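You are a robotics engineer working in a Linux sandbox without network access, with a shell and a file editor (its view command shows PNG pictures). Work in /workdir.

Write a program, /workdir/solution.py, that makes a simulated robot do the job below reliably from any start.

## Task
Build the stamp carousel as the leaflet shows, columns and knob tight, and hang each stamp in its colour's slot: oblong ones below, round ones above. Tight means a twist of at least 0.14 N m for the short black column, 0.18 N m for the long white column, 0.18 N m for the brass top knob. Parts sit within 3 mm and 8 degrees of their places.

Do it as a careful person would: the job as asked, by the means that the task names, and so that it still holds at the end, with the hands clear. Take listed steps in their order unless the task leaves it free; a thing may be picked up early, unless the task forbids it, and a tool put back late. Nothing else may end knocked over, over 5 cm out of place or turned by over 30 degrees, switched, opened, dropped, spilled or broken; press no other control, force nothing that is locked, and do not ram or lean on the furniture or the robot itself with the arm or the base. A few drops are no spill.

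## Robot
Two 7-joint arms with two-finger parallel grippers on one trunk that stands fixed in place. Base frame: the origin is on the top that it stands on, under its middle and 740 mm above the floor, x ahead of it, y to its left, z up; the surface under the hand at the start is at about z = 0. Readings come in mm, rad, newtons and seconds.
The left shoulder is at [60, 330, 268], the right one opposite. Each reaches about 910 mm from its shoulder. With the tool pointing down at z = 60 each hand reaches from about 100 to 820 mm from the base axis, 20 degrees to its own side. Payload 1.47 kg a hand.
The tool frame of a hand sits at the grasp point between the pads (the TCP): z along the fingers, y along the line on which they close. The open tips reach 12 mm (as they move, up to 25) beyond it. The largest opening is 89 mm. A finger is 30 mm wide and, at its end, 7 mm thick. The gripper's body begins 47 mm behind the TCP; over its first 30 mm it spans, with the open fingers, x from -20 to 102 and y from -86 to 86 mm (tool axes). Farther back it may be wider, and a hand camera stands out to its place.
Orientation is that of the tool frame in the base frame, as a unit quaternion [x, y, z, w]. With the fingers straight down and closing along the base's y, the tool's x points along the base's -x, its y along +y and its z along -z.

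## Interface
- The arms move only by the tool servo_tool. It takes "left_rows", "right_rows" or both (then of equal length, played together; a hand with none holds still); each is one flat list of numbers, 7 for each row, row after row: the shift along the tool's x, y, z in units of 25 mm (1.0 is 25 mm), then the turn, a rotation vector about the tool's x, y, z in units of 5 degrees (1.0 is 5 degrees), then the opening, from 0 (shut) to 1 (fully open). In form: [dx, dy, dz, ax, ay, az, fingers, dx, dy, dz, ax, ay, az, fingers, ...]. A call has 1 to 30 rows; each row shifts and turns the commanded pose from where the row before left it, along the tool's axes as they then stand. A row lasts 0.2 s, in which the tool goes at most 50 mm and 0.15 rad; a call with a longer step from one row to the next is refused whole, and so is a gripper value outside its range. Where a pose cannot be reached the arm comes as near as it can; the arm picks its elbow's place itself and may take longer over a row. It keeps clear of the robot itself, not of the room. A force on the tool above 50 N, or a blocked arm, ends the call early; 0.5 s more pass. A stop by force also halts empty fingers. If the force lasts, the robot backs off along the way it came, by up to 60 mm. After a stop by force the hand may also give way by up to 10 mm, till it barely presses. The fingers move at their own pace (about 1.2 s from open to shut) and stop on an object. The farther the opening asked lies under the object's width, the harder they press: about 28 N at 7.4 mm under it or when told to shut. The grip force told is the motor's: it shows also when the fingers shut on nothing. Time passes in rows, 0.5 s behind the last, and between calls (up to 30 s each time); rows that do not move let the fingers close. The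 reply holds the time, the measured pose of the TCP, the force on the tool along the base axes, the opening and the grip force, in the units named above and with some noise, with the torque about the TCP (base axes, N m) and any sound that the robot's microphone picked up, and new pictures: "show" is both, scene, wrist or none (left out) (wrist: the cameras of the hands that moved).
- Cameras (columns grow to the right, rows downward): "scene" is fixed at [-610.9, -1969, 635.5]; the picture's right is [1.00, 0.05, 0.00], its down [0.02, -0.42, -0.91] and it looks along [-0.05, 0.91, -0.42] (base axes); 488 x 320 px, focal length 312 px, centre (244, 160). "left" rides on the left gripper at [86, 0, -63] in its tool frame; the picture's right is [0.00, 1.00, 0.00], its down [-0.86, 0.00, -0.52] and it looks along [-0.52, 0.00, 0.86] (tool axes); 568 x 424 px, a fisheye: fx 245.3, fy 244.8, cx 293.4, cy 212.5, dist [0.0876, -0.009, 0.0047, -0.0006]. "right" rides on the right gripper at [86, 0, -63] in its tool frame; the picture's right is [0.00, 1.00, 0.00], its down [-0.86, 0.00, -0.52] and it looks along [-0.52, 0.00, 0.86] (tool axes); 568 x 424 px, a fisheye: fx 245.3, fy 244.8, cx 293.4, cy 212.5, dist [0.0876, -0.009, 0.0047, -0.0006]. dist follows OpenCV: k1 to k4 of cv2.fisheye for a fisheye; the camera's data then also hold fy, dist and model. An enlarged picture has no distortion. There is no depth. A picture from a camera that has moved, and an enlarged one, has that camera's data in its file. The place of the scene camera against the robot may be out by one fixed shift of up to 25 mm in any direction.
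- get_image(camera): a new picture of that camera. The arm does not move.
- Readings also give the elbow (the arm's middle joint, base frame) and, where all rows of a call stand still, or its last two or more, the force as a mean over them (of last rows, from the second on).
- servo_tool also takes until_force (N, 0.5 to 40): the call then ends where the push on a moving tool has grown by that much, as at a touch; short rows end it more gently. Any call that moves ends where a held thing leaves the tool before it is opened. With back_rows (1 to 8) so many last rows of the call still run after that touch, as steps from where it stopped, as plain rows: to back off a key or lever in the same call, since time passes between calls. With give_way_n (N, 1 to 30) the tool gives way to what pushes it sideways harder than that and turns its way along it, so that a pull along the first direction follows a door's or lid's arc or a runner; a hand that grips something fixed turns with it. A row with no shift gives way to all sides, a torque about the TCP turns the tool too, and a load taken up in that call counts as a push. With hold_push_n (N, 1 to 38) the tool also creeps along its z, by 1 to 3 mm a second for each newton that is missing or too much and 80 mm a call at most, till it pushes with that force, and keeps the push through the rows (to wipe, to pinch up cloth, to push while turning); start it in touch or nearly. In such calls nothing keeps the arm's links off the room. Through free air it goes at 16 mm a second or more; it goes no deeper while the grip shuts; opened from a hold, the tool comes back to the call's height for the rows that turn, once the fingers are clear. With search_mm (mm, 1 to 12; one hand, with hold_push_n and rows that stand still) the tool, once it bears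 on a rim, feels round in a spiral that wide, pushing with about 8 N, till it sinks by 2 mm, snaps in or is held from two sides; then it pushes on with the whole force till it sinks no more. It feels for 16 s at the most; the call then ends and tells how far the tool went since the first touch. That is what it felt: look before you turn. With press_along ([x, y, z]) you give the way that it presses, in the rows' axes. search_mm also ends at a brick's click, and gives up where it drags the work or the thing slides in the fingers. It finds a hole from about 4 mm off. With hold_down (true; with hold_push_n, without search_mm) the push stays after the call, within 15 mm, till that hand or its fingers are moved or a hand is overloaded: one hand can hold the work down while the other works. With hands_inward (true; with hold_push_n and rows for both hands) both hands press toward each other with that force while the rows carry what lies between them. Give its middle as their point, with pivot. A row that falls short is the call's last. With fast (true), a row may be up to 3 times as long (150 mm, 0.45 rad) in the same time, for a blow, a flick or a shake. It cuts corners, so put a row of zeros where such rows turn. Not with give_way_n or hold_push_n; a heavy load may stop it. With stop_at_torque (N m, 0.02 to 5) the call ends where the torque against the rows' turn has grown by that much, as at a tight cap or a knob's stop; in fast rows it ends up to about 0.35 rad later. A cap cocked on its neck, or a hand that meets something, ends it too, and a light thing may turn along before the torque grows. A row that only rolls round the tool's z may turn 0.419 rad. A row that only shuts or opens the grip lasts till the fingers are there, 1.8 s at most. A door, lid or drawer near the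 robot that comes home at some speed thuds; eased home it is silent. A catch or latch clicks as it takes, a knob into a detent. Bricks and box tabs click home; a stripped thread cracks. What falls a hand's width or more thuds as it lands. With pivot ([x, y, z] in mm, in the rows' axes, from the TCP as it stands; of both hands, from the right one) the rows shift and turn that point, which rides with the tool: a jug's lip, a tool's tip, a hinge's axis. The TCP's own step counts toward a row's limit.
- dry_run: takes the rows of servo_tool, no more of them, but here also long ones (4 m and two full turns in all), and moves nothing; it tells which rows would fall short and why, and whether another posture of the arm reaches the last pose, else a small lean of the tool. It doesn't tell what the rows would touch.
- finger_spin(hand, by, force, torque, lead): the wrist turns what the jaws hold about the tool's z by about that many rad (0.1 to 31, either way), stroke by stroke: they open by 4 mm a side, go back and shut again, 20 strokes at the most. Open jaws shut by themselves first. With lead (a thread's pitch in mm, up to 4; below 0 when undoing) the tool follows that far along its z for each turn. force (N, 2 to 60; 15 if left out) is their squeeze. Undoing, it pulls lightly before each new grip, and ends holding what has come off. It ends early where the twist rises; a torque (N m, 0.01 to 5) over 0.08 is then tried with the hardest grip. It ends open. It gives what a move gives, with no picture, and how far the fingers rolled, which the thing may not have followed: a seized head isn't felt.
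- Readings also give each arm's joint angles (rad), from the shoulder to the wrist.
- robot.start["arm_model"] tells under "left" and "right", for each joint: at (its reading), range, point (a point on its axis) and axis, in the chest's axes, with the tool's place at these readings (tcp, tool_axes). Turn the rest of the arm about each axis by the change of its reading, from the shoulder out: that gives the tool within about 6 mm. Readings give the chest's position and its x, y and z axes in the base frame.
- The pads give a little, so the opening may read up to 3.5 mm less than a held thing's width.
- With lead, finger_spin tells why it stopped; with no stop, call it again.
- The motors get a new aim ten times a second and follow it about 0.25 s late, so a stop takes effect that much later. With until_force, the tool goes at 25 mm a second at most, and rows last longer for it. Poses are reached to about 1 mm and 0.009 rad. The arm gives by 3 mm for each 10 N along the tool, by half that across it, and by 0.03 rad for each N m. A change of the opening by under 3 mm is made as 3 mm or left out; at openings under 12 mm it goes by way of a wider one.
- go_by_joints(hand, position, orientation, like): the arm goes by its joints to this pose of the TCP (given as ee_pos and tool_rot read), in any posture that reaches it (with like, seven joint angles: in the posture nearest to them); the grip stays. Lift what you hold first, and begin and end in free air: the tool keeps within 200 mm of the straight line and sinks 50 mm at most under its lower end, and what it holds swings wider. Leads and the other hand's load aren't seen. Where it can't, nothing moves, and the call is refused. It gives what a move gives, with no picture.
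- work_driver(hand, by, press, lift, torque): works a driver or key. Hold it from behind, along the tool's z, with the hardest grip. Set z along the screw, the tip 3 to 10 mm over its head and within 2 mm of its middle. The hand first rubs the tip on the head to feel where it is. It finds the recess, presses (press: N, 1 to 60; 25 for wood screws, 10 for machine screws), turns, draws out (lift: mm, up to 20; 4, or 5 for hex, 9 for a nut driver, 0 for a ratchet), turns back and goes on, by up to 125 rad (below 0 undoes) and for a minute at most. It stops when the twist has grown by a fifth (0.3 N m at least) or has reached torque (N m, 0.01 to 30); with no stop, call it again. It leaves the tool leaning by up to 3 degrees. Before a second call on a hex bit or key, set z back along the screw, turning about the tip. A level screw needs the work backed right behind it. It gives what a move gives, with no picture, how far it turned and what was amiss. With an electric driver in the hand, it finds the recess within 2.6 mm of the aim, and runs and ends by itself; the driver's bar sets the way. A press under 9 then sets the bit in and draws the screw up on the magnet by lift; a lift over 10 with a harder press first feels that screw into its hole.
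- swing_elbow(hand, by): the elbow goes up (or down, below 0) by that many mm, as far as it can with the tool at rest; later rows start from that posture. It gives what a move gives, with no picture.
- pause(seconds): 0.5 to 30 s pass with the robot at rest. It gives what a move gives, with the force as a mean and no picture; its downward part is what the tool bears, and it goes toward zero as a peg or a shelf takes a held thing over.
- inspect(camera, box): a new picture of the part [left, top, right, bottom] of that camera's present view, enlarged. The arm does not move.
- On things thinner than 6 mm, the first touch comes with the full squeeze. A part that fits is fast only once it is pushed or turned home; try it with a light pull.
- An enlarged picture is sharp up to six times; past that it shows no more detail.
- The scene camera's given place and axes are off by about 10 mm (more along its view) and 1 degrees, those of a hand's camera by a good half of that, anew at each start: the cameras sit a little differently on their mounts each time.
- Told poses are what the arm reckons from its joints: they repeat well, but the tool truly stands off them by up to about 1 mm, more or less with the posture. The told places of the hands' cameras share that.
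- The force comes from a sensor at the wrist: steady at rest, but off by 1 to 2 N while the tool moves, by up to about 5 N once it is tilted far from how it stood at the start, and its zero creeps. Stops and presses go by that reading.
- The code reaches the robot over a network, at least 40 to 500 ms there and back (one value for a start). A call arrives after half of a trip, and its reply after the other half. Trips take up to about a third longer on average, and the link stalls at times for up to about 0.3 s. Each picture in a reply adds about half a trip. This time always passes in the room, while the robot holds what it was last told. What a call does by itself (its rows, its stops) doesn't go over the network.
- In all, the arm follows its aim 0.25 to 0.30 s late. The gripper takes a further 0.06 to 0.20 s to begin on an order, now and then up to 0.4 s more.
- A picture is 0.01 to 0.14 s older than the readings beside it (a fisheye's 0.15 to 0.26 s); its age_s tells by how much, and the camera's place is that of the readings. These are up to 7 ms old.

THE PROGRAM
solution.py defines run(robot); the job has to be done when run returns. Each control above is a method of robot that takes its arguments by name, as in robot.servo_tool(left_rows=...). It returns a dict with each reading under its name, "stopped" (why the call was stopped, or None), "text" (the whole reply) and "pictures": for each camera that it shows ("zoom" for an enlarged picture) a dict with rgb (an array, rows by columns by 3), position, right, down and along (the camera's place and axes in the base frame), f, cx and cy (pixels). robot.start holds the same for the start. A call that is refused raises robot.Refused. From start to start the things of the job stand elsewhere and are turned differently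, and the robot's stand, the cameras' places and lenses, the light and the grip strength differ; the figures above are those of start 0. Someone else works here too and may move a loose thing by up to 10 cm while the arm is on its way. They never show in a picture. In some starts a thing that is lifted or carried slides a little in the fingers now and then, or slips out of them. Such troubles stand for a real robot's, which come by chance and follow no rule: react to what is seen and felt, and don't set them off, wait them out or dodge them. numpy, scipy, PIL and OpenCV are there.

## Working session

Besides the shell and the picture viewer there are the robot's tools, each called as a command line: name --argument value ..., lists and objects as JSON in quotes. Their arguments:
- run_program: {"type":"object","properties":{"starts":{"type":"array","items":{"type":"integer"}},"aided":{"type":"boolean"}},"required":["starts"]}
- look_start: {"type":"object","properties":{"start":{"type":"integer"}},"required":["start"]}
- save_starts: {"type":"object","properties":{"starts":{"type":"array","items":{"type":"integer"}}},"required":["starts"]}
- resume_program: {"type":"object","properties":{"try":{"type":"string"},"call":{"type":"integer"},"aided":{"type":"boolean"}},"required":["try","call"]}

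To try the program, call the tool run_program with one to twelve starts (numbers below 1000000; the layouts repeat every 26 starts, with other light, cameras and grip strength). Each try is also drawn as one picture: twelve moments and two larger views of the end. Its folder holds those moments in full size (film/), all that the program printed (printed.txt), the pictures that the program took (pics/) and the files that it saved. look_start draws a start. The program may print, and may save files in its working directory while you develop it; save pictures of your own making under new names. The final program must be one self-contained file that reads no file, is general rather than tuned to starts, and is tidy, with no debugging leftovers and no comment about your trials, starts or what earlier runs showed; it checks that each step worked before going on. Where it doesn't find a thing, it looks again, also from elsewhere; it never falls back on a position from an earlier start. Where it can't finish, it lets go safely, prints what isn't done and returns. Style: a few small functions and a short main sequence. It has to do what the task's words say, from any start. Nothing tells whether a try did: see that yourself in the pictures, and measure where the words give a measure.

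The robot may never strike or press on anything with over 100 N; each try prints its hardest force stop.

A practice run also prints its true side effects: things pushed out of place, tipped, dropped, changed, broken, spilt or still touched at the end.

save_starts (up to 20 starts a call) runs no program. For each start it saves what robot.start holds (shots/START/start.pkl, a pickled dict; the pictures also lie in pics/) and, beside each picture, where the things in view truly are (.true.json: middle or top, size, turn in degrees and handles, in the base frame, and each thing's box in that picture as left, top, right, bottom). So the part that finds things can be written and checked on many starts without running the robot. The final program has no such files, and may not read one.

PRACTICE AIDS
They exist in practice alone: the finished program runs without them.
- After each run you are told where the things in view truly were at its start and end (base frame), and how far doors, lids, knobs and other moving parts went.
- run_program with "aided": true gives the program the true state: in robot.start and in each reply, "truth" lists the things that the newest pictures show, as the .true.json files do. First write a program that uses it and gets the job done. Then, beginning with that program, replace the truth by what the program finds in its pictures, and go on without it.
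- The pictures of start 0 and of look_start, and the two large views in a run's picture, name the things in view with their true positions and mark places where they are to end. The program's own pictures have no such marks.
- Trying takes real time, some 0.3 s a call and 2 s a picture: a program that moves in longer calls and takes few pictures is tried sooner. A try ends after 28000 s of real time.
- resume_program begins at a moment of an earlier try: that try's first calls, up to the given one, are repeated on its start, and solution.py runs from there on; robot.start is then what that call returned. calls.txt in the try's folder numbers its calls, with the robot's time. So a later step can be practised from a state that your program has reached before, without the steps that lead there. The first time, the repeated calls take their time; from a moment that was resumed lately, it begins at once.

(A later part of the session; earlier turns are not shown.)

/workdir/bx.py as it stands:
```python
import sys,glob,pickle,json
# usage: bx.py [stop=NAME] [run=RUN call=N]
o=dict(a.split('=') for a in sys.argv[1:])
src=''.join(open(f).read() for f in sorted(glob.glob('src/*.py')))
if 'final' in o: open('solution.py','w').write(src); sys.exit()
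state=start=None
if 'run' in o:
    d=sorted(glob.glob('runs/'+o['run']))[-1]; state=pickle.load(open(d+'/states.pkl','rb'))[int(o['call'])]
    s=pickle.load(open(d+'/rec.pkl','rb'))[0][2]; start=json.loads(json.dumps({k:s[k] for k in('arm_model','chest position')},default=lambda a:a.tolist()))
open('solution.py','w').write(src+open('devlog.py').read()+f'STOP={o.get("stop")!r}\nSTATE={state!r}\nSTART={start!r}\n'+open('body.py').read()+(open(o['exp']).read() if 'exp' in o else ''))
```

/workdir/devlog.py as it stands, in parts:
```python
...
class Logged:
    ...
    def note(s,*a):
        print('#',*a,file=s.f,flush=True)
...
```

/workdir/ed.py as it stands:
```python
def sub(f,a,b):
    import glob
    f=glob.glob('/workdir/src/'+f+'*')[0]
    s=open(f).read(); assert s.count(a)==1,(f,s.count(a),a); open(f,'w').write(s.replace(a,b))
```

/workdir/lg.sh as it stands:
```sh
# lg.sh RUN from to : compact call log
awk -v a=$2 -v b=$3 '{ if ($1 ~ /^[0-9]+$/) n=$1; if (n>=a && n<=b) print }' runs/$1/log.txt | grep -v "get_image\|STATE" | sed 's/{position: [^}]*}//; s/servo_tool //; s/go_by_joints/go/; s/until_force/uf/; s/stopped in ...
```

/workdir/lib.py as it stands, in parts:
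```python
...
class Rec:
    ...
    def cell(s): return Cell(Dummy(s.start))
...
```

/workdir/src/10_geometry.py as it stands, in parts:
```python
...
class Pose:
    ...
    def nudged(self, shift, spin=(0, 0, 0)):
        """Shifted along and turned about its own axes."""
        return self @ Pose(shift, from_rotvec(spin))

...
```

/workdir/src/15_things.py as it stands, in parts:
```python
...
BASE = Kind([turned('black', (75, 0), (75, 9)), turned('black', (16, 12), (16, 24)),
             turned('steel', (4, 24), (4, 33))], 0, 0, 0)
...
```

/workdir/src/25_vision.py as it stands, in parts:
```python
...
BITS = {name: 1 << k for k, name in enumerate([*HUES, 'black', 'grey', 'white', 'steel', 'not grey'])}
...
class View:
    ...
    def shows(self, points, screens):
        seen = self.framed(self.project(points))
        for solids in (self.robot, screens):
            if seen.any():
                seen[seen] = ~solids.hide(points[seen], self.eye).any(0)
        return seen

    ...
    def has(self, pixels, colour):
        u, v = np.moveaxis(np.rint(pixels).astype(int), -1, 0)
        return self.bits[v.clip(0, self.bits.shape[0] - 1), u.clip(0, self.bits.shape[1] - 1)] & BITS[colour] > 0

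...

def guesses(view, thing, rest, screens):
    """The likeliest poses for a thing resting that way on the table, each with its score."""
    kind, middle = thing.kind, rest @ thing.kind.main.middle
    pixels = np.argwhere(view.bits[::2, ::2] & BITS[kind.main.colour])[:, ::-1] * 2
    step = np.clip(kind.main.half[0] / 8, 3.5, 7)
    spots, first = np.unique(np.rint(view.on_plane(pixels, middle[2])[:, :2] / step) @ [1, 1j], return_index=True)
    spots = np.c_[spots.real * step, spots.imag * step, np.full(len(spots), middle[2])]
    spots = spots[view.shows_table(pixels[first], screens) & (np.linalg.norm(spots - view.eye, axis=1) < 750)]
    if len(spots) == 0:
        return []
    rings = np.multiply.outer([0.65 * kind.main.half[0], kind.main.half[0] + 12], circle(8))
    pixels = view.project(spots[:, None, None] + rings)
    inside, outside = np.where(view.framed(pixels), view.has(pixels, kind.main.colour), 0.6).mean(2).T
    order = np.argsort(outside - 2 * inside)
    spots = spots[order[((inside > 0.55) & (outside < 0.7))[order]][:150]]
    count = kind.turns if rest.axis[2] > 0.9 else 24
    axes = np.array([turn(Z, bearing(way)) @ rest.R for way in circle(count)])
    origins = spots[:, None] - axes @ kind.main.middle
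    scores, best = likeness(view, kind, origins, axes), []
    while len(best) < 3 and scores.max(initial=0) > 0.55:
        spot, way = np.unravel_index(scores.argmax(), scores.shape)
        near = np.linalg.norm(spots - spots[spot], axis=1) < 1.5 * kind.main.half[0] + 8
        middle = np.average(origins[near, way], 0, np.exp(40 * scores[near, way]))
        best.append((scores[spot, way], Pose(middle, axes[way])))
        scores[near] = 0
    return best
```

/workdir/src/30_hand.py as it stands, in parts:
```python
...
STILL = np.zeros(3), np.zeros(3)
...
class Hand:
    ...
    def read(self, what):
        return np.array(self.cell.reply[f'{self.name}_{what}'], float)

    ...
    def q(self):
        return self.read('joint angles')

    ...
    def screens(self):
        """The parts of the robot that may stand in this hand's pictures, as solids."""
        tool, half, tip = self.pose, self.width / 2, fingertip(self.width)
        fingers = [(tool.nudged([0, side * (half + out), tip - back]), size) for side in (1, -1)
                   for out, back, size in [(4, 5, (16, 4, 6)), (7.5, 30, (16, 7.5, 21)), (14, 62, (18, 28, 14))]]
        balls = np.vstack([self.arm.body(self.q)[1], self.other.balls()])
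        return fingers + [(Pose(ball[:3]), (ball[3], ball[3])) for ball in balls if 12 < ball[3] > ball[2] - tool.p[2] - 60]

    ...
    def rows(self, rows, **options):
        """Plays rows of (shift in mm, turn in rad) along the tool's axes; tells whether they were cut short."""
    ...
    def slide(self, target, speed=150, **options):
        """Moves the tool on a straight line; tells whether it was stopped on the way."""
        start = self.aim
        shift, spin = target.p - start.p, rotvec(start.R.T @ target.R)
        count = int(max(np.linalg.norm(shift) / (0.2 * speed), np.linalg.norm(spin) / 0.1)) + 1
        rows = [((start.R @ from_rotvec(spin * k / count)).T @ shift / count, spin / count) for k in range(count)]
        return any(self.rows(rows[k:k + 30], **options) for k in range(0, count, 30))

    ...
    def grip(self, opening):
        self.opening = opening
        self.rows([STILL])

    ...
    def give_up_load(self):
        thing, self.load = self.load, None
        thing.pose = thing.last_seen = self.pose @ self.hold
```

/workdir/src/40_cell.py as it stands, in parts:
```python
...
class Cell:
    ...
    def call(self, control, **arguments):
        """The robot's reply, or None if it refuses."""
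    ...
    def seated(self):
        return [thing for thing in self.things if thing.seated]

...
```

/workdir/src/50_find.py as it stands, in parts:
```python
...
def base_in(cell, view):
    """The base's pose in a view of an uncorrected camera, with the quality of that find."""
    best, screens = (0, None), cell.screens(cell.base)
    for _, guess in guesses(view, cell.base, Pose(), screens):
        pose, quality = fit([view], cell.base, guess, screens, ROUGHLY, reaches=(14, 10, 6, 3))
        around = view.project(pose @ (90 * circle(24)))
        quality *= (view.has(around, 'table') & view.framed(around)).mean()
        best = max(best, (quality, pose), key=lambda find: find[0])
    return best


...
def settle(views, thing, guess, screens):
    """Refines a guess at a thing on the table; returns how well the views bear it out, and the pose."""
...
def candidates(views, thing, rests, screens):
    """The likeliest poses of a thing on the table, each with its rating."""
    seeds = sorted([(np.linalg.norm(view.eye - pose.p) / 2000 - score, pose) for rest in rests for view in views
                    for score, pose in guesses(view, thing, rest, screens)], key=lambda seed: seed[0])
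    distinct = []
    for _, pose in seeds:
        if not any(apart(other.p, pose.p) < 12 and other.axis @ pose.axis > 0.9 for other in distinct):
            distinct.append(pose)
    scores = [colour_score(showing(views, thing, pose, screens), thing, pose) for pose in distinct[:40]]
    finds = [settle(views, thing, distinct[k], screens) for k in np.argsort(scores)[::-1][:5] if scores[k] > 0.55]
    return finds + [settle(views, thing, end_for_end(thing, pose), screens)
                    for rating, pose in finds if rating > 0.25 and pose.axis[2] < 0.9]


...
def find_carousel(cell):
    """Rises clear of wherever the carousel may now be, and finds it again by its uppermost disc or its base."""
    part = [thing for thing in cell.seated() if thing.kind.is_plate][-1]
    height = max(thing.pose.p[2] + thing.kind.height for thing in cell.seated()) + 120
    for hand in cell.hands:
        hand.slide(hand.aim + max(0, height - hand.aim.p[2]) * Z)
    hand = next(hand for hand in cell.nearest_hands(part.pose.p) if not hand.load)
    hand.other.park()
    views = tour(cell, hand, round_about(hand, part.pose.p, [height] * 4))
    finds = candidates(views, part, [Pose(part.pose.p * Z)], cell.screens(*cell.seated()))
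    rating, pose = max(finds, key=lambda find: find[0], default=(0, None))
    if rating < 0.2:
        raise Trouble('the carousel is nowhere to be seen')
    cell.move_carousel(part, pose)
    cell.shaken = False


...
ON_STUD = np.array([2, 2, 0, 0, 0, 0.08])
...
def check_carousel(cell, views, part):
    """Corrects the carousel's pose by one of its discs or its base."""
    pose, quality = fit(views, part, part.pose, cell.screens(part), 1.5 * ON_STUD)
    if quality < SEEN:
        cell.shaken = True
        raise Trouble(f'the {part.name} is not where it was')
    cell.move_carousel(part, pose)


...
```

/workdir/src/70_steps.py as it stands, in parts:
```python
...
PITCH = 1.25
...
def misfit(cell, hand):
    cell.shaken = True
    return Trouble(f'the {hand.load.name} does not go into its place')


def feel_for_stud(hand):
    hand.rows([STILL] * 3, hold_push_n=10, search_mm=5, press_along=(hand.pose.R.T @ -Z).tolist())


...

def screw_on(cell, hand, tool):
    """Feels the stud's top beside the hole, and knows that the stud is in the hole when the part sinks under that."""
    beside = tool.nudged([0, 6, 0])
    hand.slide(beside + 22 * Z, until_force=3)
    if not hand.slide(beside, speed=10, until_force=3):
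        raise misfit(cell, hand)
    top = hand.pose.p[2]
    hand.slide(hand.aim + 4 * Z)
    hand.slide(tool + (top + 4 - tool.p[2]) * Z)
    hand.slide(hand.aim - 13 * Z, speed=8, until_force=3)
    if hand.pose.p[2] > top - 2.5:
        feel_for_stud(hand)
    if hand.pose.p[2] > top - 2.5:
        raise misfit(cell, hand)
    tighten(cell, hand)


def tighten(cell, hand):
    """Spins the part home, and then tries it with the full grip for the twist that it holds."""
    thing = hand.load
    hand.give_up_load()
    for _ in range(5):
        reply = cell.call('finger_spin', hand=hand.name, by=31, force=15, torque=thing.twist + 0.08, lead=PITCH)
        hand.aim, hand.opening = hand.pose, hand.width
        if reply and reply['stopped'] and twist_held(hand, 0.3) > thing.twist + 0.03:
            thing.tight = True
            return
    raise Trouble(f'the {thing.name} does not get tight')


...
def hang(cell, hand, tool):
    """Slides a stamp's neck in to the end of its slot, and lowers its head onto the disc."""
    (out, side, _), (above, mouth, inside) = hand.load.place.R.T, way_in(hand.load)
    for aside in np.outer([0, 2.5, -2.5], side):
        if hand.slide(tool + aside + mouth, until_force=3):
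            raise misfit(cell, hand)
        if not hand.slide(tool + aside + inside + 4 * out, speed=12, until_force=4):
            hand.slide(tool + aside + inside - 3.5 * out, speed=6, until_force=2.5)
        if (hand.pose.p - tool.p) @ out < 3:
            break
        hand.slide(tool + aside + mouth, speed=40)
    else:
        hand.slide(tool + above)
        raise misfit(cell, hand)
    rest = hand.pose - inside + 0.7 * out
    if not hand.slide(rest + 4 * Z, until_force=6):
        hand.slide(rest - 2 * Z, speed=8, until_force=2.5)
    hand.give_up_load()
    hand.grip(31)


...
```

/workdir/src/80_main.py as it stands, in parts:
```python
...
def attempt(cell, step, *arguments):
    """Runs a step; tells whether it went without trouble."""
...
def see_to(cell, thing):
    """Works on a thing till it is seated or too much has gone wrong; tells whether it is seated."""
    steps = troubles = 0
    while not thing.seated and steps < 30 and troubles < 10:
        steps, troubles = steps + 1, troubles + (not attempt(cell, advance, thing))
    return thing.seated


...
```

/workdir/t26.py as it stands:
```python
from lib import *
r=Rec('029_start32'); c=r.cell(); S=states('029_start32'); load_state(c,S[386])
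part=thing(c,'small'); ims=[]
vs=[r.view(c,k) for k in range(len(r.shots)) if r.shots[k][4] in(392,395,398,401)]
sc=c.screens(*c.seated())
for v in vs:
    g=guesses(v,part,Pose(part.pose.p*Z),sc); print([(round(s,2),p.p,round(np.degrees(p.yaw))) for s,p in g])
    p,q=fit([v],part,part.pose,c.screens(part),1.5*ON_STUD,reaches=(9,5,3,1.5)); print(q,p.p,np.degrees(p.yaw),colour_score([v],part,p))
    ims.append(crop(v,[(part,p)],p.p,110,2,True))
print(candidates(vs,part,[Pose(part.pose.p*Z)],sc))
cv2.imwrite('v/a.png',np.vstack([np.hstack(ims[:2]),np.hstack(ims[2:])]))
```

View /workdir/v/a.png

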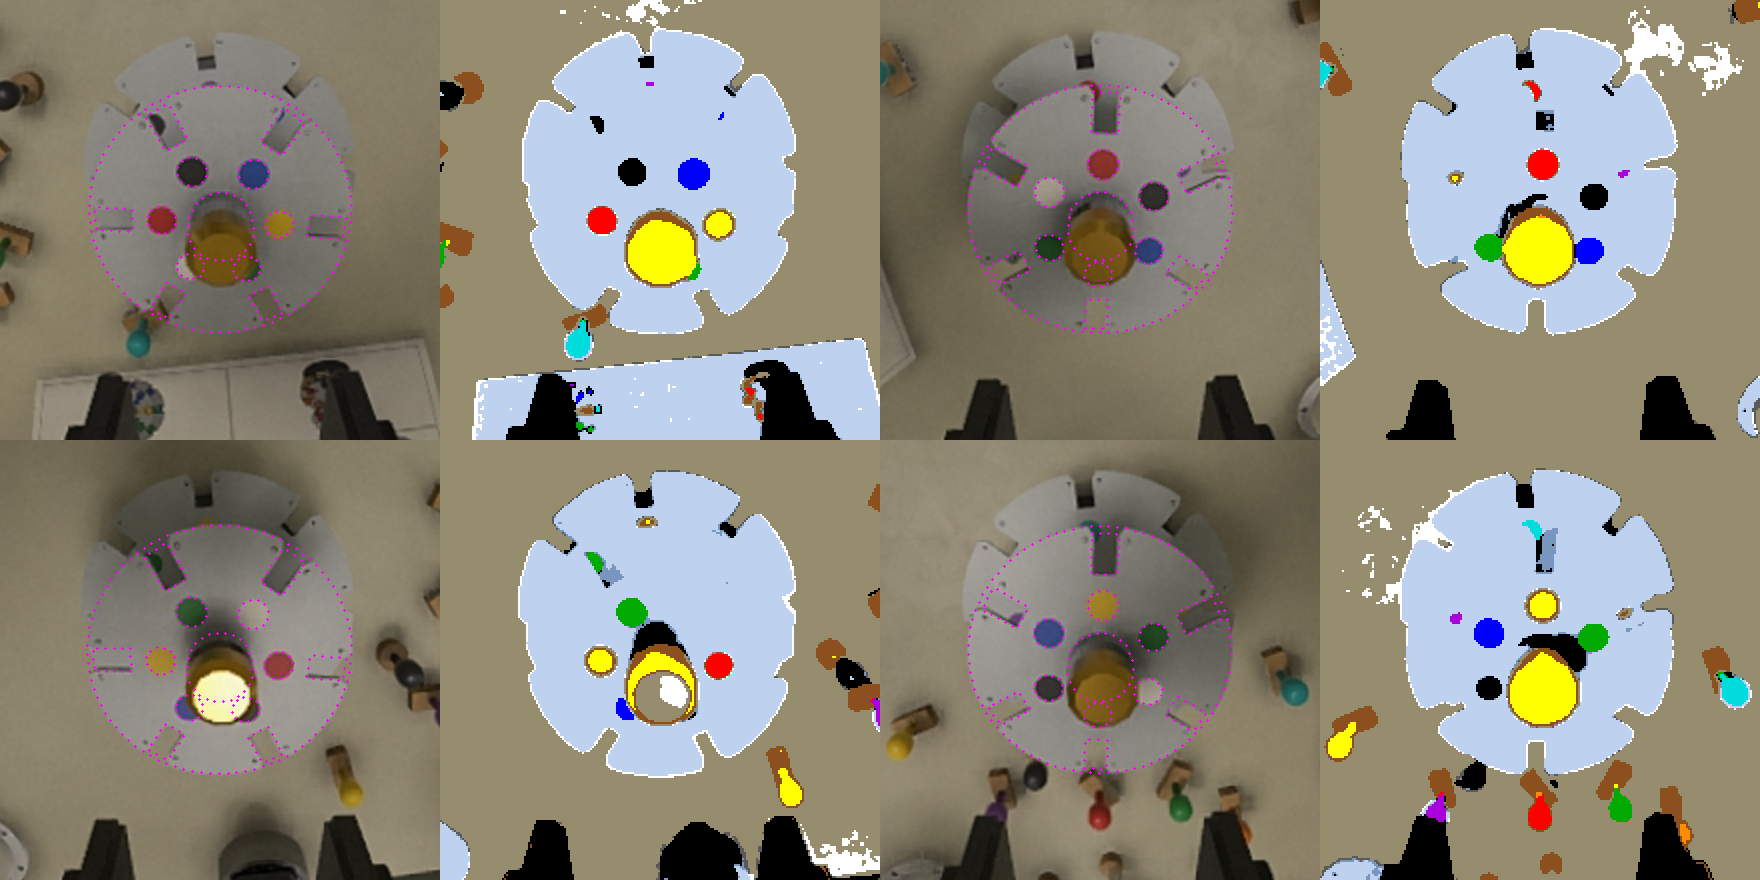

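```bash
cd /workdir && cat > p1.py <<'E'
from ed import sub
sub('25','''def guesses(view, thing, rest, screens):
    """The likeliest poses for a thing resting that way on the table, each with its score."""
    kind, middle = thing.kind, rest @ thing.kind.main.middle
    pixels = np.argwhere(view.bits[::2, ::2] & BITS[kind.main.colour])[:, ::-1] * 2
    step = np.clip(kind.main.half[0] / 8, 3.5, 7)
''','''def guesses(view, kind, cue, rest, screens):
    """The likeliest poses, each with its score, for a thing resting that way where the colour of its cue shows."""
    middle, step = rest @ cue.middle, np.clip(cue.half[0] / 8, 3.5, 7)
    pixels = np.argwhere(view.bits[::2, ::2] & BITS[cue.colour])[:, ::-1] * 2
''')
sub('25','''[0.65 * kind.main.half[0], kind.main.half[0] + 12]''','''[0.65 * cue.half[0], cue.half[0] + 12]''')
sub('25','''view.has(pixels, kind.main.colour), 0.6)''','''view.has(pixels, cue.colour), 0.6)''')
sub('25','''spots[:, None] - axes @ kind.main.middle''','''spots[:, None] - axes @ cue.middle''')
sub('25','''< 1.5 * kind.main.half[0] + 8''','''< 1.5 * cue.half[0] + 8''')
sub('50','''guesses(view, cell.base, Pose(), screens)''','''guesses(view, BASE, BASE.main, Pose(), screens)''')
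sub('50','''    seeds = sorted([(np.linalg.norm(view.eye - pose.p) / 2000 - score, pose) for rest in rests for view in views
                    for score, pose in guesses(view, thing, rest, screens)], key=lambda seed: seed[0])
''','''    seeds = sorted([(np.linalg.norm(view.eye - pose.p) / 2000 - score, pose)
                    for rest, view, cue in product(rests, views, [thing.kind.main, *thing.kind.marks[:1]])
                    for score, pose in guesses(view, thing.kind, cue, rest, screens)], key=lambda seed: seed[0])
''')
sub('50','''    finds = candidates(views, part, [Pose(part.pose.p * Z)], cell.screens(*cell.seated()))
    rating, pose = max(finds, key=lambda find: find[0], default=(0, None))
''','''    screens = cell.screens(*cell.seated())
    finds = [settle(views, part, part.pose, screens), *candidates(views, part, [Pose(part.pose.p * Z)], screens)]
    rating, pose = max(finds, key=lambda find: find[0])
''')
sub('50','''cell.screens(part), 1.5 * ON_STUD)''','''cell.screens(part), 1.5 * ON_STUD, reaches=(9, 5, 3, 1.5))''')
sub('70','''@ out < 3:''','''@ out < 6:''')
sub('70','''hand.slide(tool + aside + inside - 3.5 * out, speed=6''','''hand.slide(tool + aside + inside - 4 * out, speed=6''')
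sub('70','''inside + 4 * out, speed=12''','''inside + 5 * out, speed=12''')
s=open('src/70_steps.py').read()
a,b=s.index('def screw_on'),s.index('def tighten')
s=s[:a]+'''def screw_on(cell, hand, tool):
    """Lowers a part onto its stud and gives it a first turn; a light pull tells whether the thread has taken."""
    hand.slide(tool + 14 * Z, until_force=3)
    for retry in (False, True, True):
        if not hand.slide(hand.aim - 15 * Z, speed=8, until_force=3):
            break
        if retry:
            feel_for_stud(hand)
        hand.slide(hand.aim.nudged([0, 0, 0.2], 0.6 * Z))
        if hand.slide(hand.aim + 3 * Z, speed=5, until_force=3):
            return tighten(cell, hand)
    raise misfit(cell, hand)


'''+s[b:]
open('src/70_steps.py','w').write(s)
E
python3 p1.py; sed -i 's/    g=guesses(v,part,Pose/    g=guesses(v,part.kind,part.kind.marks[0],Pose/; s/^print(candidates.*/print([(round(r,2),p.p,round(np.degrees(p.yaw))) for r,p in candidates(vs,part,[Pose(part.pose.p*Z)],sc)])/' t26.py; python3 t26.py; cat > e2.py <<'E'
_tighten=tighten
def tighten(cell, hand):
    thing = hand.load
    if 'knob' not in thing.name: return _tighten(cell,hand)
    def T(tag):
        t=cell.call('get_image',camera=hand.name)['truth']; t=t['things'] if isinstance(t,dict) else t
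        cell.robot.note('T',tag,[(q['name'][:5],q['yaw']) for q in t if 'disc' in q['name'] or 'knob' in q['name'] or 'column' in q['name']],hand.read('ft_torque')[2],hand.pose.p[2])
    hand.give_up_load(); T('start')
    for _ in range(5):
        reply = cell.call('finger_spin', hand=hand.name, by=31, force=15, torque=0.04, lead=PITCH)
        hand.aim, hand.opening = hand.pose, hand.width; T('spin')
        if reply['stopped']: break
    hand.slide(hand.aim.nudged([0,0,0],[0,0,-hand.q[6]*0]))
    o=hand.opening; idle=hand.read('ft_torque')[2]; hand.grip(0)
    for k in range(22):
        hand.rows([(np.zeros(3), 0.08 * Z), STILL, STILL]); T(k)
        if hand.read('ft_torque')[2]-idle>.33: break
    hand.grip(o); T('end'); thing.tight=True
def build(cell):
    all(see_to(cell,t) for t in cell.things if 'oblong' not in t.name)
    attempt(cell,check_all)
E
grep -n STATE runs/029_start32/log.txt | tail -8 | head -4; python3 bx.py run=029_start32 call=321 exp=e2.py
```

```text
[(np.float64(0.7), array([281.4, -13.3, 176. ]), -8)]
0.6431890939718586 [315.   11.6 176. ] -99.78719116116882 0.6596491228070177
[(np.float64(0.75), array([320.1,   9.3, 176. ]), -105)]
0.6311913962355018 [315.4  11.4 176. ] -99.76520365710307 0.7587719298245615
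[(np.float64(0.75), array([341.8, -22.5, 176. ]), 172)]
0.5908276472127241 [315.6  11.5 176. ] -99.81744209094693 0.5666666666666669
[]
0.6425341274120271 [315.2  11.6 176. ] -99.79921734860307 0.6263157894736844
[(np.float64(0.09), array([340.2, -23.9, 176. ]), 170), (np.float64(0.39), array([315.3,  11.5, 176. ]), -100), (np.float64(0.06), array([282.6,   8.4, 176. ]), -174), (np.float64(0.08), array([339.3,  -0.7, 176. ]), -53), (np.float64(0.08), array([299.5,  -4.7, 176. ]), -138)]
344:# STATE 298
359:# STATE 309
373:# STATE 321
416:# STATE 357
```

resume_program --try "029_start32" --call 321 --aided true

```text
start 32: the program ran to its end; ended at 1197 s after 222 calls; force stops 0; side effects: none; picture: runs/030_start32/film.png
truly, at the start (base frame, mm): large slotted disc middle [274.0, 339.0, 8.0], turned -109.0 degrees; red oblong stamp middle [385.0, -110.0, 33.0], turned -168.0 degrees; orange oblong stamp middle [426.0, -229.0, 33.0], turned -83.0 degrees; yellow oblong stamp middle [127.0, -88.0, 33.0], turned 14.0 degrees; green oblong stamp middle [368.0, -189.0, 33.0], turned 61.0 degrees; teal oblong stamp middle [469.0, -80.0, 33.0], turned -73.0 degrees; blue oblong stamp middle [314.0, -352.0, 33.0], turned -30.0 degrees; purple oblong stamp middle [195.0, -176.0, 33.0], turned -89.0 degrees; black oblong stamp middle [406.0, -313.0, 33.0], turned -95.0 degrees; small slotted disc middle [560.0, 346.0, 8.0], turned 94.0 degrees; red round stamp middle [299.0, -415.0, 33.0], turned 87.0 degrees; white round stamp middle [293.0, -296.0, 33.0], turned -9.0 degrees; green round stamp middle [497.0, -396.0, 33.0], turned -51.0 degrees; yellow round stamp middle [425.0, -386.0, 33.0], turned 41.0 degrees; blue round stamp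 middle [216.0, -320.0, 33.0], turned 35.0 degrees; black round stamp middle [242.0, -135.0, 33.0], turned 56.0 degrees
truly, at the end (base frame, mm): large slotted disc middle [317.0, 13.0, 94.0], turned -93.0 degrees; red oblong stamp middle [292.0, -188.0, 33.0], turned 122.0 degrees; orange oblong stamp middle [426.0, -229.0, 33.0], turned -83.0 degrees; yellow oblong stamp middle [127.0, -88.0, 33.0], turned 14.0 degrees; green oblong stamp middle [368.0, -189.0, 33.0], turned 61.0 degrees; teal oblong stamp middle [469.0, -80.0, 33.0], turned -73.0 degrees; blue oblong stamp middle [314.0, -352.0, 33.0], turned -30.0 degrees; purple oblong stamp middle [195.0, -176.0, 33.0], turned -89.0 degrees; black oblong stamp middle [406.0, -313.0, 33.0], turned -95.0 degrees; small slotted disc middle [317.0, 12.0, 184.0], turned -103.0 degrees; red round stamp middle [305.0, -36.0, 169.0], turned 10.0 degrees; white round stamp middle [353.0, -21.0, 169.0], turned -47.0 degrees; green round stamp middle [364.0, 26.0, 169.0], turned -15.0 degrees; yellow round stamp middle [327.0, 60.0, 169.0], turned 136.0 degrees; blue round stamp middle [281.0, 46.0, 169.0], turned -31.0 degrees; black round stamp middle [270.0, -2.0, 169.0], turned -166.0 degrees
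[222] Not done: red oblong stamp, orange oblong stamp, yellow oblong stamp, green oblong stamp, teal oblong stamp, blue oblong stamp, purple oblong stamp, black oblong stamp
```

```bash
cd /workdir && grep "^# T \|finger_spin" runs/030_start32/log.txt | sed "s/ j\[[^]]*\]//; s/{by[^}]*}//; s/'//g" | cut -c1-170; W=150 sh lg.sh 030_start32 1 12 | grep -v " go "; grep "^# fit" runs/030_start32/log.txt | grep -v check_target | cut -c6-130
```

```text
# T start [(large, -90.0), (small, -90.0)] -0.02 235.6
11 797.4 finger_spin L  p[316.8,11.0,232.4] F[0.0,-0.3,-0.2] T[0.05,0.01,-0.01] w48.5 fingers rolled: 14.678 strokes: 7
# T spin [(large, -90.0), (small, -90.0)] -0.01 232.4
13 878.8 finger_spin L  p[316.4,11.8,229.6] F[0.1,-0.3,-0.2] T[0.04,0.02,-0.01] w48.5 fingers rolled: 14.923 strokes: 7
# T spin [(large, -90.0), (small, -90.0)] -0.01 229.6
15 942.8 finger_spin L  p[316.6,12.0,228.0] F[-0.1,-0.4,0.3] T[0.06,0.0,-0.01] w48.0 fingers rolled: 6.981 strokes: 9 stopped: the twist at the wrist rose to the torque a
# T spin [(large, -90.0), (small, -92.0)] -0.01 228.0
# T 0 [(large, -90.0), (small, -92.0)] 0.03 228.0
# T 1 [(large, -90.0), (small, -92.0)] 0.1 228.0
# T 2 [(large, -91.0), (small, -93.0)] 0.16 228.0
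# T 3 [(large, -91.0), (small, -94.0)] 0.21 228.0
# T 4 [(large, -91.0), (small, -96.0)] 0.29 228.0
# T 5 [(large, -91.0), (small, -98.0)] 0.29 228.1
# T 6 [(large, -91.0), (small, -98.0)] 0.23 228.0
# T 7 [(large, -91.0), (small, -99.0)] 0.14 228.1
# T 8 [(large, -91.0), (small, -99.0)] 0.27 228.1
# T 9 [(large, -92.0), (small, -100.0)] 0.3 228.1
# T 10 [(large, -92.0), (small, -100.0)] 0.23 228.1
# T 11 [(large, -92.0), (small, -100.0)] 0.22 228.1
# T 12 [(large, -92.0), (small, -101.0)] 0.18 228.2
# T 13 [(large, -92.0), (small, -101.0)] 0.3 228.2
# T 14 [(large, -92.0), (small, -101.0)] 0.27 228.2
# T 15 [(large, -92.0), (small, -102.0)] 0.21 228.2
# T 16 [(large, -92.0), (small, -102.0)] 0.18 228.2
# T 17 [(large, -92.0), (small, -102.0)] 0.24 228.1
# T 18 [(large, -93.0), (small, -103.0)] 0.35 228.2
# T end [(large, -93.0), (small, -103.0)] -0.01 228.1
# fit check_hold brass knob q0.72 d[ 0.5  0.8 -0.1] w[-0.2  0.4 -0.4] at[315.8  12.  242.4]
# fit check_carousel small disc q0.62 d[ 0.6 -0.7  0. ] w[0. 0. 0.] at[316.5  11.4 176. ]
5 720.3 L {n:1,d:[0.9,-0.9,-0.0],o:0} p[317.3,11.8,278.2] F[-0.2,-0.3,-1.7] w31.7
6 722.3 L {uf:3,n:2,d:[0.1,-0.1,36.0],o:0} p[317.6,11.3,241.9] F[0.4,-0.3,-1.6] w31.7
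7 724.1 L {uf:3,n:10,d:[0.0,-0.0,15.0],o:0} p[317.6,10.7,235.7] F[0.2,-1.1,-2.2] w31.7 TOUCH6
8 725.9 L {n:6,d:[0.0,-0.0,0.2],o:0,w:[0.0,-0.0,34.0]} p[317.4,10.6,235.6] F[-1.4,-2.4,-3.1] w31.7
9 727.4 L {uf:3,n:4,d:[0.0,0.0,-3.0],o:0} p[317.3,10.5,235.6] F[-0.5,-1.1,-1.0] w31.7 TOUCH4
# T start [('large', -90.0), ('small', -90.0)] -0.02 235.6
11 797.4 finger_spin L {by:31,force:15,torque:0.04,lead:1.25} p[316.8,11.0,232.4] F[0.0,-0.3,-0.2] w48.5 j[0.81,-0.21,0.08,2.25,0.01,1.09,-2.7] finger
# T spin [('large', -90.0), ('small', -90.0)] -0.01 232.4
 check_hold brass knob q0.72 d[ 0.5  0.8 -0.1] w[-0.2  0.4 -0.4] at[315.8  12.  242.4]
 check_carousel small disc q0.62 d[ 0.6 -0.7  0. ] w[0. 0. 0.] at[316.5  11.4 176. ]
 check_carousel small disc q0.57 d[-1.3  0.   0. ] w[  0.    0.  -12.3] at[315.2  11.4 176. ]
 find_on_carousel brass knob q0.67 d[ 0.3 -0.2 -0.3] w[-0.1 -0.1 -0. ] at[314.9  11.1 191.7]
 check_hold red round stamp q0.87 d[-1.9 -0.3  1.8] w[-0.6 -1.   0.4] at[296.  -71.9 179.5]
 check_carousel small disc q0.52 d[0.5 1.1 0. ] w[ 0.   0.  -1.6] at[315.7  12.5 176. ]
 check_carousel small disc q0.59 d[ 0.1 -2.9  0. ] w[0.  0.  2.1] at[315.8   9.6 176. ]
 find_on_carousel red round stamp q0.91 d[-0.4  0.4 -0.1] w[0.1 1.4 3.2] at[304.5 -36.7 135.9]
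 check_hold white round stamp q0.49 d[ 0.4 -0.2 -0.2] w[ 0.2 -1.2 -0.1] at[380.6 -49.1 181.3]
 check_carousel small disc q0.62 d[-0.3  2.6  0. ] w[ 0.   0.  -1.5] at[315.5  12.2 176. ]
 check_carousel small disc q0.53 d[ 0.8 -1.1  0. ] w[0.  0.  1.1] at[316.3  11.2 176. ]
 find_on_carousel white round stamp q0.52 d[0.3 0.6 0.1] w[-0.6  2.4  0.5] at[351.4 -21.4 136.1]
 check_hold green round stamp q0.87 d[-0.6 -0.   1. ] w[-0.2 -0.6 -0.3] at[399.5  35.8 179.3]
 check_carousel small disc q0.64 d[-1.7  0.2  0. ] w[ 0.   0.  -1.3] at[314.6  11.4 176. ]
 check_carousel small disc q0.61 d[2.2 0.5 0. ] w[0.  0.  1.8] at[316.8  11.9 176. ]
 find_on_carousel green round stamp q0.87 d[ 0.1  0.3 -0.2] w[-0.1  0.6  4.7] at[363.1  25.  135.8]
 check_hold yellow round stamp q0.75 d[-0.9  0.5  0.9] w[-0.4 -0.8  0.9] at[336.7  96.  180.1]
 check_carousel small disc q0.65 d[-1.6 -1.9  0. ] w[ 0.   0.  -1.6] at[315.2   9.9 176. ]
 check_carousel small disc q0.55 d[0.3 1.9 0. ] w[0.  0.  1.2] at[315.5  11.9 176. ]
 find_on_carousel yellow round stamp q0.77 d[ 0.3  0.6 -0.2] w[-0.4  1.9 -4.6] at[326.4  58.7 135.8]
 check_hold blue round stamp q0.91 d[-1.5  0.2  2.2] w[-0.1 -0.1  0.8] at[251.8  71.  178.8]
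 check_carousel small disc q0.65 d[-0.5 -0.7  0. ] w[ 0.   0.  -0.7] at[314.9  11.2 176. ]
 check_carousel small disc q0.56 d[-0.3  0.3  0. ] w[ 0.   0.  -0.4] at[314.7  11.5 176. ]
 find_on_carousel blue round stamp q0.83 d[0.5 0.1 0. ] w[ 0.1  0.9 -2.8] at[279.7  44.7 136. ]
 check_hold black round stamp q0.74 d[-2.   0.3  1.7] w[-0.3 -1.3  0.3] at[233.4 -13.  179.1]
 check_carousel small disc q0.62 d[-0.1 -0.   0. ] w[ 0.   0.  -1.8] at[314.6  11.5 176. ]
 check_carousel small disc q0.56 d[-0.3 -0.2  0. ] w[0.  0.  3.6] at[314.3  11.3 176. ]
 find_on_carousel black round stamp q0.61 d[-0.6  0.8 -0.1] w[0.5 1.  4. ] at[269.   -3.1 135.9]
 check_carousel small disc q0.60 d[ 1.7 -0.   0. ] w[ 0.   0.  -0.6] at[316.   11.2 176. ]
 check_carousel large disc q0.66 d[-0.1  0.6  0. ] w[ 0.   0.  -2.1] at[315.9  11.8  86. ]
```

```bash
cd /workdir && cat > e2.py <<'E'
_tighten=tighten
def tighten(cell, hand):
    thing = hand.load
    if 'knob' not in thing.name: return _tighten(cell,hand)
    pic=cell.call('get_image',camera='scene')['pictures']['scene']
    d=np.array([317,13,120.])-pic['position']; u=pic['cx']+pic['f']*(d@pic['right'])/(d@pic['along']); v=pic['cy']+pic['f']*(d@pic['down'])/(d@pic['along'])
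    def T(tag):
        tq=hand.read('ft_torque')[2]
        t=cell.call('inspect',camera='scene',box=[int(u-12),int(v-20),int(u+12),int(v+16)])['truth']; t=t['things'] if isinstance(t,dict) else t
        cell.robot.note('T',tag,len(t),[(q['name'][:5],q['yaw']) for q in t if 'disc' in q['name'] or 'knob' in q['name'] or 'column' in q['name'] or 'foot' in q['name']],tq,round(np.degrees(hand.pose.yaw)),hand.read('gripper_force'))
    hand.give_up_load(); T('start')
    for _ in range(5):
        reply = cell.call('finger_spin', hand=hand.name, by=31, force=15, torque=0.04, lead=PITCH)
        hand.aim, hand.opening = hand.pose, hand.width; T('spin')
        if reply['stopped']: break
    cell.robot.note('STATE here')
    reply = cell.call('finger_spin', hand=hand.name, by=3, force=15, torque=0.22, lead=PITCH); hand.aim, hand.opening = hand.pose, hand.width; T('spin.22')
    reply = cell.call('finger_spin', hand=hand.name, by=3, force=15, torque=0.3, lead=PITCH); hand.aim, hand.opening = hand.pose, hand.width; T('spin.3')
    reply = cell.call('finger_spin', hand=hand.name, by=3, force=15, torque=0.4, lead=PITCH); hand.aim, hand.opening = hand.pose, hand.width; T('spin.4')
    o=hand.opening; hand.grip(0)
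    for k in range(6):
        hand.rows([(np.zeros(3), 0.06 * Z), STILL, STILL]); T(k)
    hand.grip(o); T('open'); hand.grip(0)
    for k in range(12):
        hand.rows([(np.zeros(3), -0.06 * Z), STILL, STILL]); T(-k)
    hand.grip(o); T('end'); raise SystemExit
def build(cell):
    all(see_to(cell,t) for t in cell.things if 'oblong' not in t.name)
E
python3 bx.py run=029_start32 call=321 exp=e2.py
```

```text
(no output)
```

resume_program --try "029_start32" --call 321 --aided true

```text
start 32: the program ran to its end; ended at 992 s after 65 calls; force stops 0; side effects: none; picture: runs/031_start32/film.png
truly, at the start (base frame, mm): large slotted disc middle [274.0, 339.0, 8.0], turned -109.0 degrees; red oblong stamp middle [385.0, -110.0, 33.0], turned -168.0 degrees; orange oblong stamp middle [426.0, -229.0, 33.0], turned -83.0 degrees; yellow oblong stamp middle [127.0, -88.0, 33.0], turned 14.0 degrees; green oblong stamp middle [368.0, -189.0, 33.0], turned 61.0 degrees; teal oblong stamp middle [469.0, -80.0, 33.0], turned -73.0 degrees; blue oblong stamp middle [314.0, -352.0, 33.0], turned -30.0 degrees; purple oblong stamp middle [195.0, -176.0, 33.0], turned -89.0 degrees; black oblong stamp middle [406.0, -313.0, 33.0], turned -95.0 degrees; small slotted disc middle [560.0, 346.0, 8.0], turned 94.0 degrees; red round stamp middle [299.0, -415.0, 33.0], turned 87.0 degrees; white round stamp middle [293.0, -296.0, 33.0], turned -9.0 degrees; green round stamp middle [497.0, -396.0, 33.0], turned -51.0 degrees; yellow round stamp middle [425.0, -386.0, 33.0], turned 41.0 degrees; blue round stamp middle [216.0, -320.0, 33.0], turned 35.0 degrees; black round stamp middle [242.0, -135.0, 33.0], turned 56.0 degrees
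truly, at the end (base frame, mm): large slotted disc middle [316.0, 12.0, 94.0], turned -51.0 degrees; red oblong stamp middle [292.0, -188.0, 33.0], turned 122.0 degrees; orange oblong stamp middle [426.0, -229.0, 33.0], turned -83.0 degrees; yellow oblong stamp middle [127.0, -88.0, 33.0], turned 14.0 degrees; green oblong stamp middle [368.0, -189.0, 33.0], turned 61.0 degrees; teal oblong stamp middle [469.0, -80.0, 33.0], turned -73.0 degrees; blue oblong stamp middle [314.0, -352.0, 33.0], turned -30.0 degrees; purple oblong stamp middle [195.0, -176.0, 33.0], turned -89.0 degrees; black oblong stamp middle [406.0, -313.0, 33.0], turned -95.0 degrees; small slotted disc middle [317.0, 11.0, 184.0], turned -62.0 degrees; red round stamp middle [299.0, -415.0, 33.0], turned 87.0 degrees; white round stamp middle [293.0, -296.0, 33.0], turned -9.0 degrees; green round stamp middle [497.0, -396.0, 33.0], turned -51.0 degrees; yellow round stamp middle [425.0, -386.0, 33.0], turned 41.0 degrees; blue round stamp middle [216.0, -320.0, 33.0], turned 35.0 degrees; black round stamp middle [242.0, -135.0, 33.0], turned 56.0 degrees
```

```bash
cd /workdir && grep "^# T \|finger_spin" runs/031_start32/log.txt | sed "s/ j\[[^]]*\]//; s/{by[^}]*}//; s/'//g; s/\.0)/)/g" | cut -c1-190
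```

```text
# T start 16 [(large, -90), (small, -90)] -0.04 -86 22.8
12 795.6 finger_spin L  p[317.3,10.5,231.8] F[-0.1,-0.3,0.0] T[0.04,0.0,-0.01] w48.5 fingers rolled: 14.678 strokes: 7
# T spin 16 [(large, -90), (small, -90)] -0.01 154 0.0
14 874.5 finger_spin L  p[316.9,11.1,228.4] F[-0.2,-0.6,0.1] T[0.1,-0.03,-0.01] w48.0 fingers rolled: 13.596 strokes: 7
# T spin 16 [(large, -90), (small, -90)] -0.01 -84 0.1
16 891.1 finger_spin L  p[316.5,11.3,227.7] F[0.0,-0.3,-0.1] T[0.05,0.01,-0.01] w48.0 fingers rolled: 1.763 strokes: 3 stopped: the twist at the wrist rose to the torque asked for
# T spin 16 [(large, -90), (small, -90)] -0.01 -125 0.0
18 908.0 finger_spin L  p[315.9,10.9,226.8] F[-0.2,-0.6,0.1] T[0.1,-0.03,-0.01] w48.0 fingers rolled: 3.002 strokes: 2
# T spin.22 16 [(large, -90), (small, -90)] -0.01 -176 0.0
20 931.6 finger_spin L  p[316.3,11.3,226.1] F[-0.1,-0.5,0.2] T[0.07,-0.01,-0.01] w48.0 fingers rolled: 3.002 strokes: 3
# T spin.3 16 [(large, -90), (small, -90)] -0.01 -168 0.1
22 963.7 finger_spin L  p[316.7,10.8,225.2] F[0.3,-0.5,0.2] T[0.08,0.06,-0.01] w48.0 fingers rolled: 1.553 strokes: 4 stopped: the twist at the wrist rose to the torque asked for
# T spin.4 16 [(large, -90), (small, -100)] -0.01 -85 0.1
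# T 0 16 [(large, -91), (small, -102)] 0.31 -87 22.7
# T 1 16 [(large, -91), (small, -102)] 0.26 -91 22.9
# T 2 16 [(large, -91), (small, -102)] 0.25 -94 22.6
# T 3 16 [(large, -91), (small, -102)] 0.21 -98 22.5
# T 4 16 [(large, -91), (small, -103)] 0.23 -101 23.3
# T 5 16 [(large, -91), (small, -103)] 0.3 -105 22.9
# T open 16 [(large, -91), (small, -103)] -0.01 -105 0.0
# T 0 16 [(large, -88), (small, -100)] -0.19 -102 22.8
# T -1 16 [(large, -85), (small, -96)] -0.15 -99 22.3
# T -2 16 [(large, -82), (small, -93)] -0.14 -95 23.4
# T -3 16 [(large, -78), (small, -90)] -0.12 -92 23.3
# T -4 16 [(large, -75), (small, -86)] -0.11 -88 22.9
# T -5 16 [(large, -71), (small, -82)] -0.08 -85 22.8
# T -6 16 [(large, -68), (small, -79)] -0.06 -81 22.4
# T -7 16 [(large, -65), (small, -76)] -0.04 -78 22.9
# T -8 16 [(large, -61), (small, -72)] -0.02 -75 23.1
# T -9 16 [(large, -58), (small, -69)] -0.01 -71 22.9
# T -10 16 [(large, -54), (small, -65)] -0.02 -68 23.0
# T -11 16 [(large, -51), (small, -62)] -0.01 -64 22.8
# T end 16 [(large, -51), (small, -62)] -0.01 -64 0.1
```

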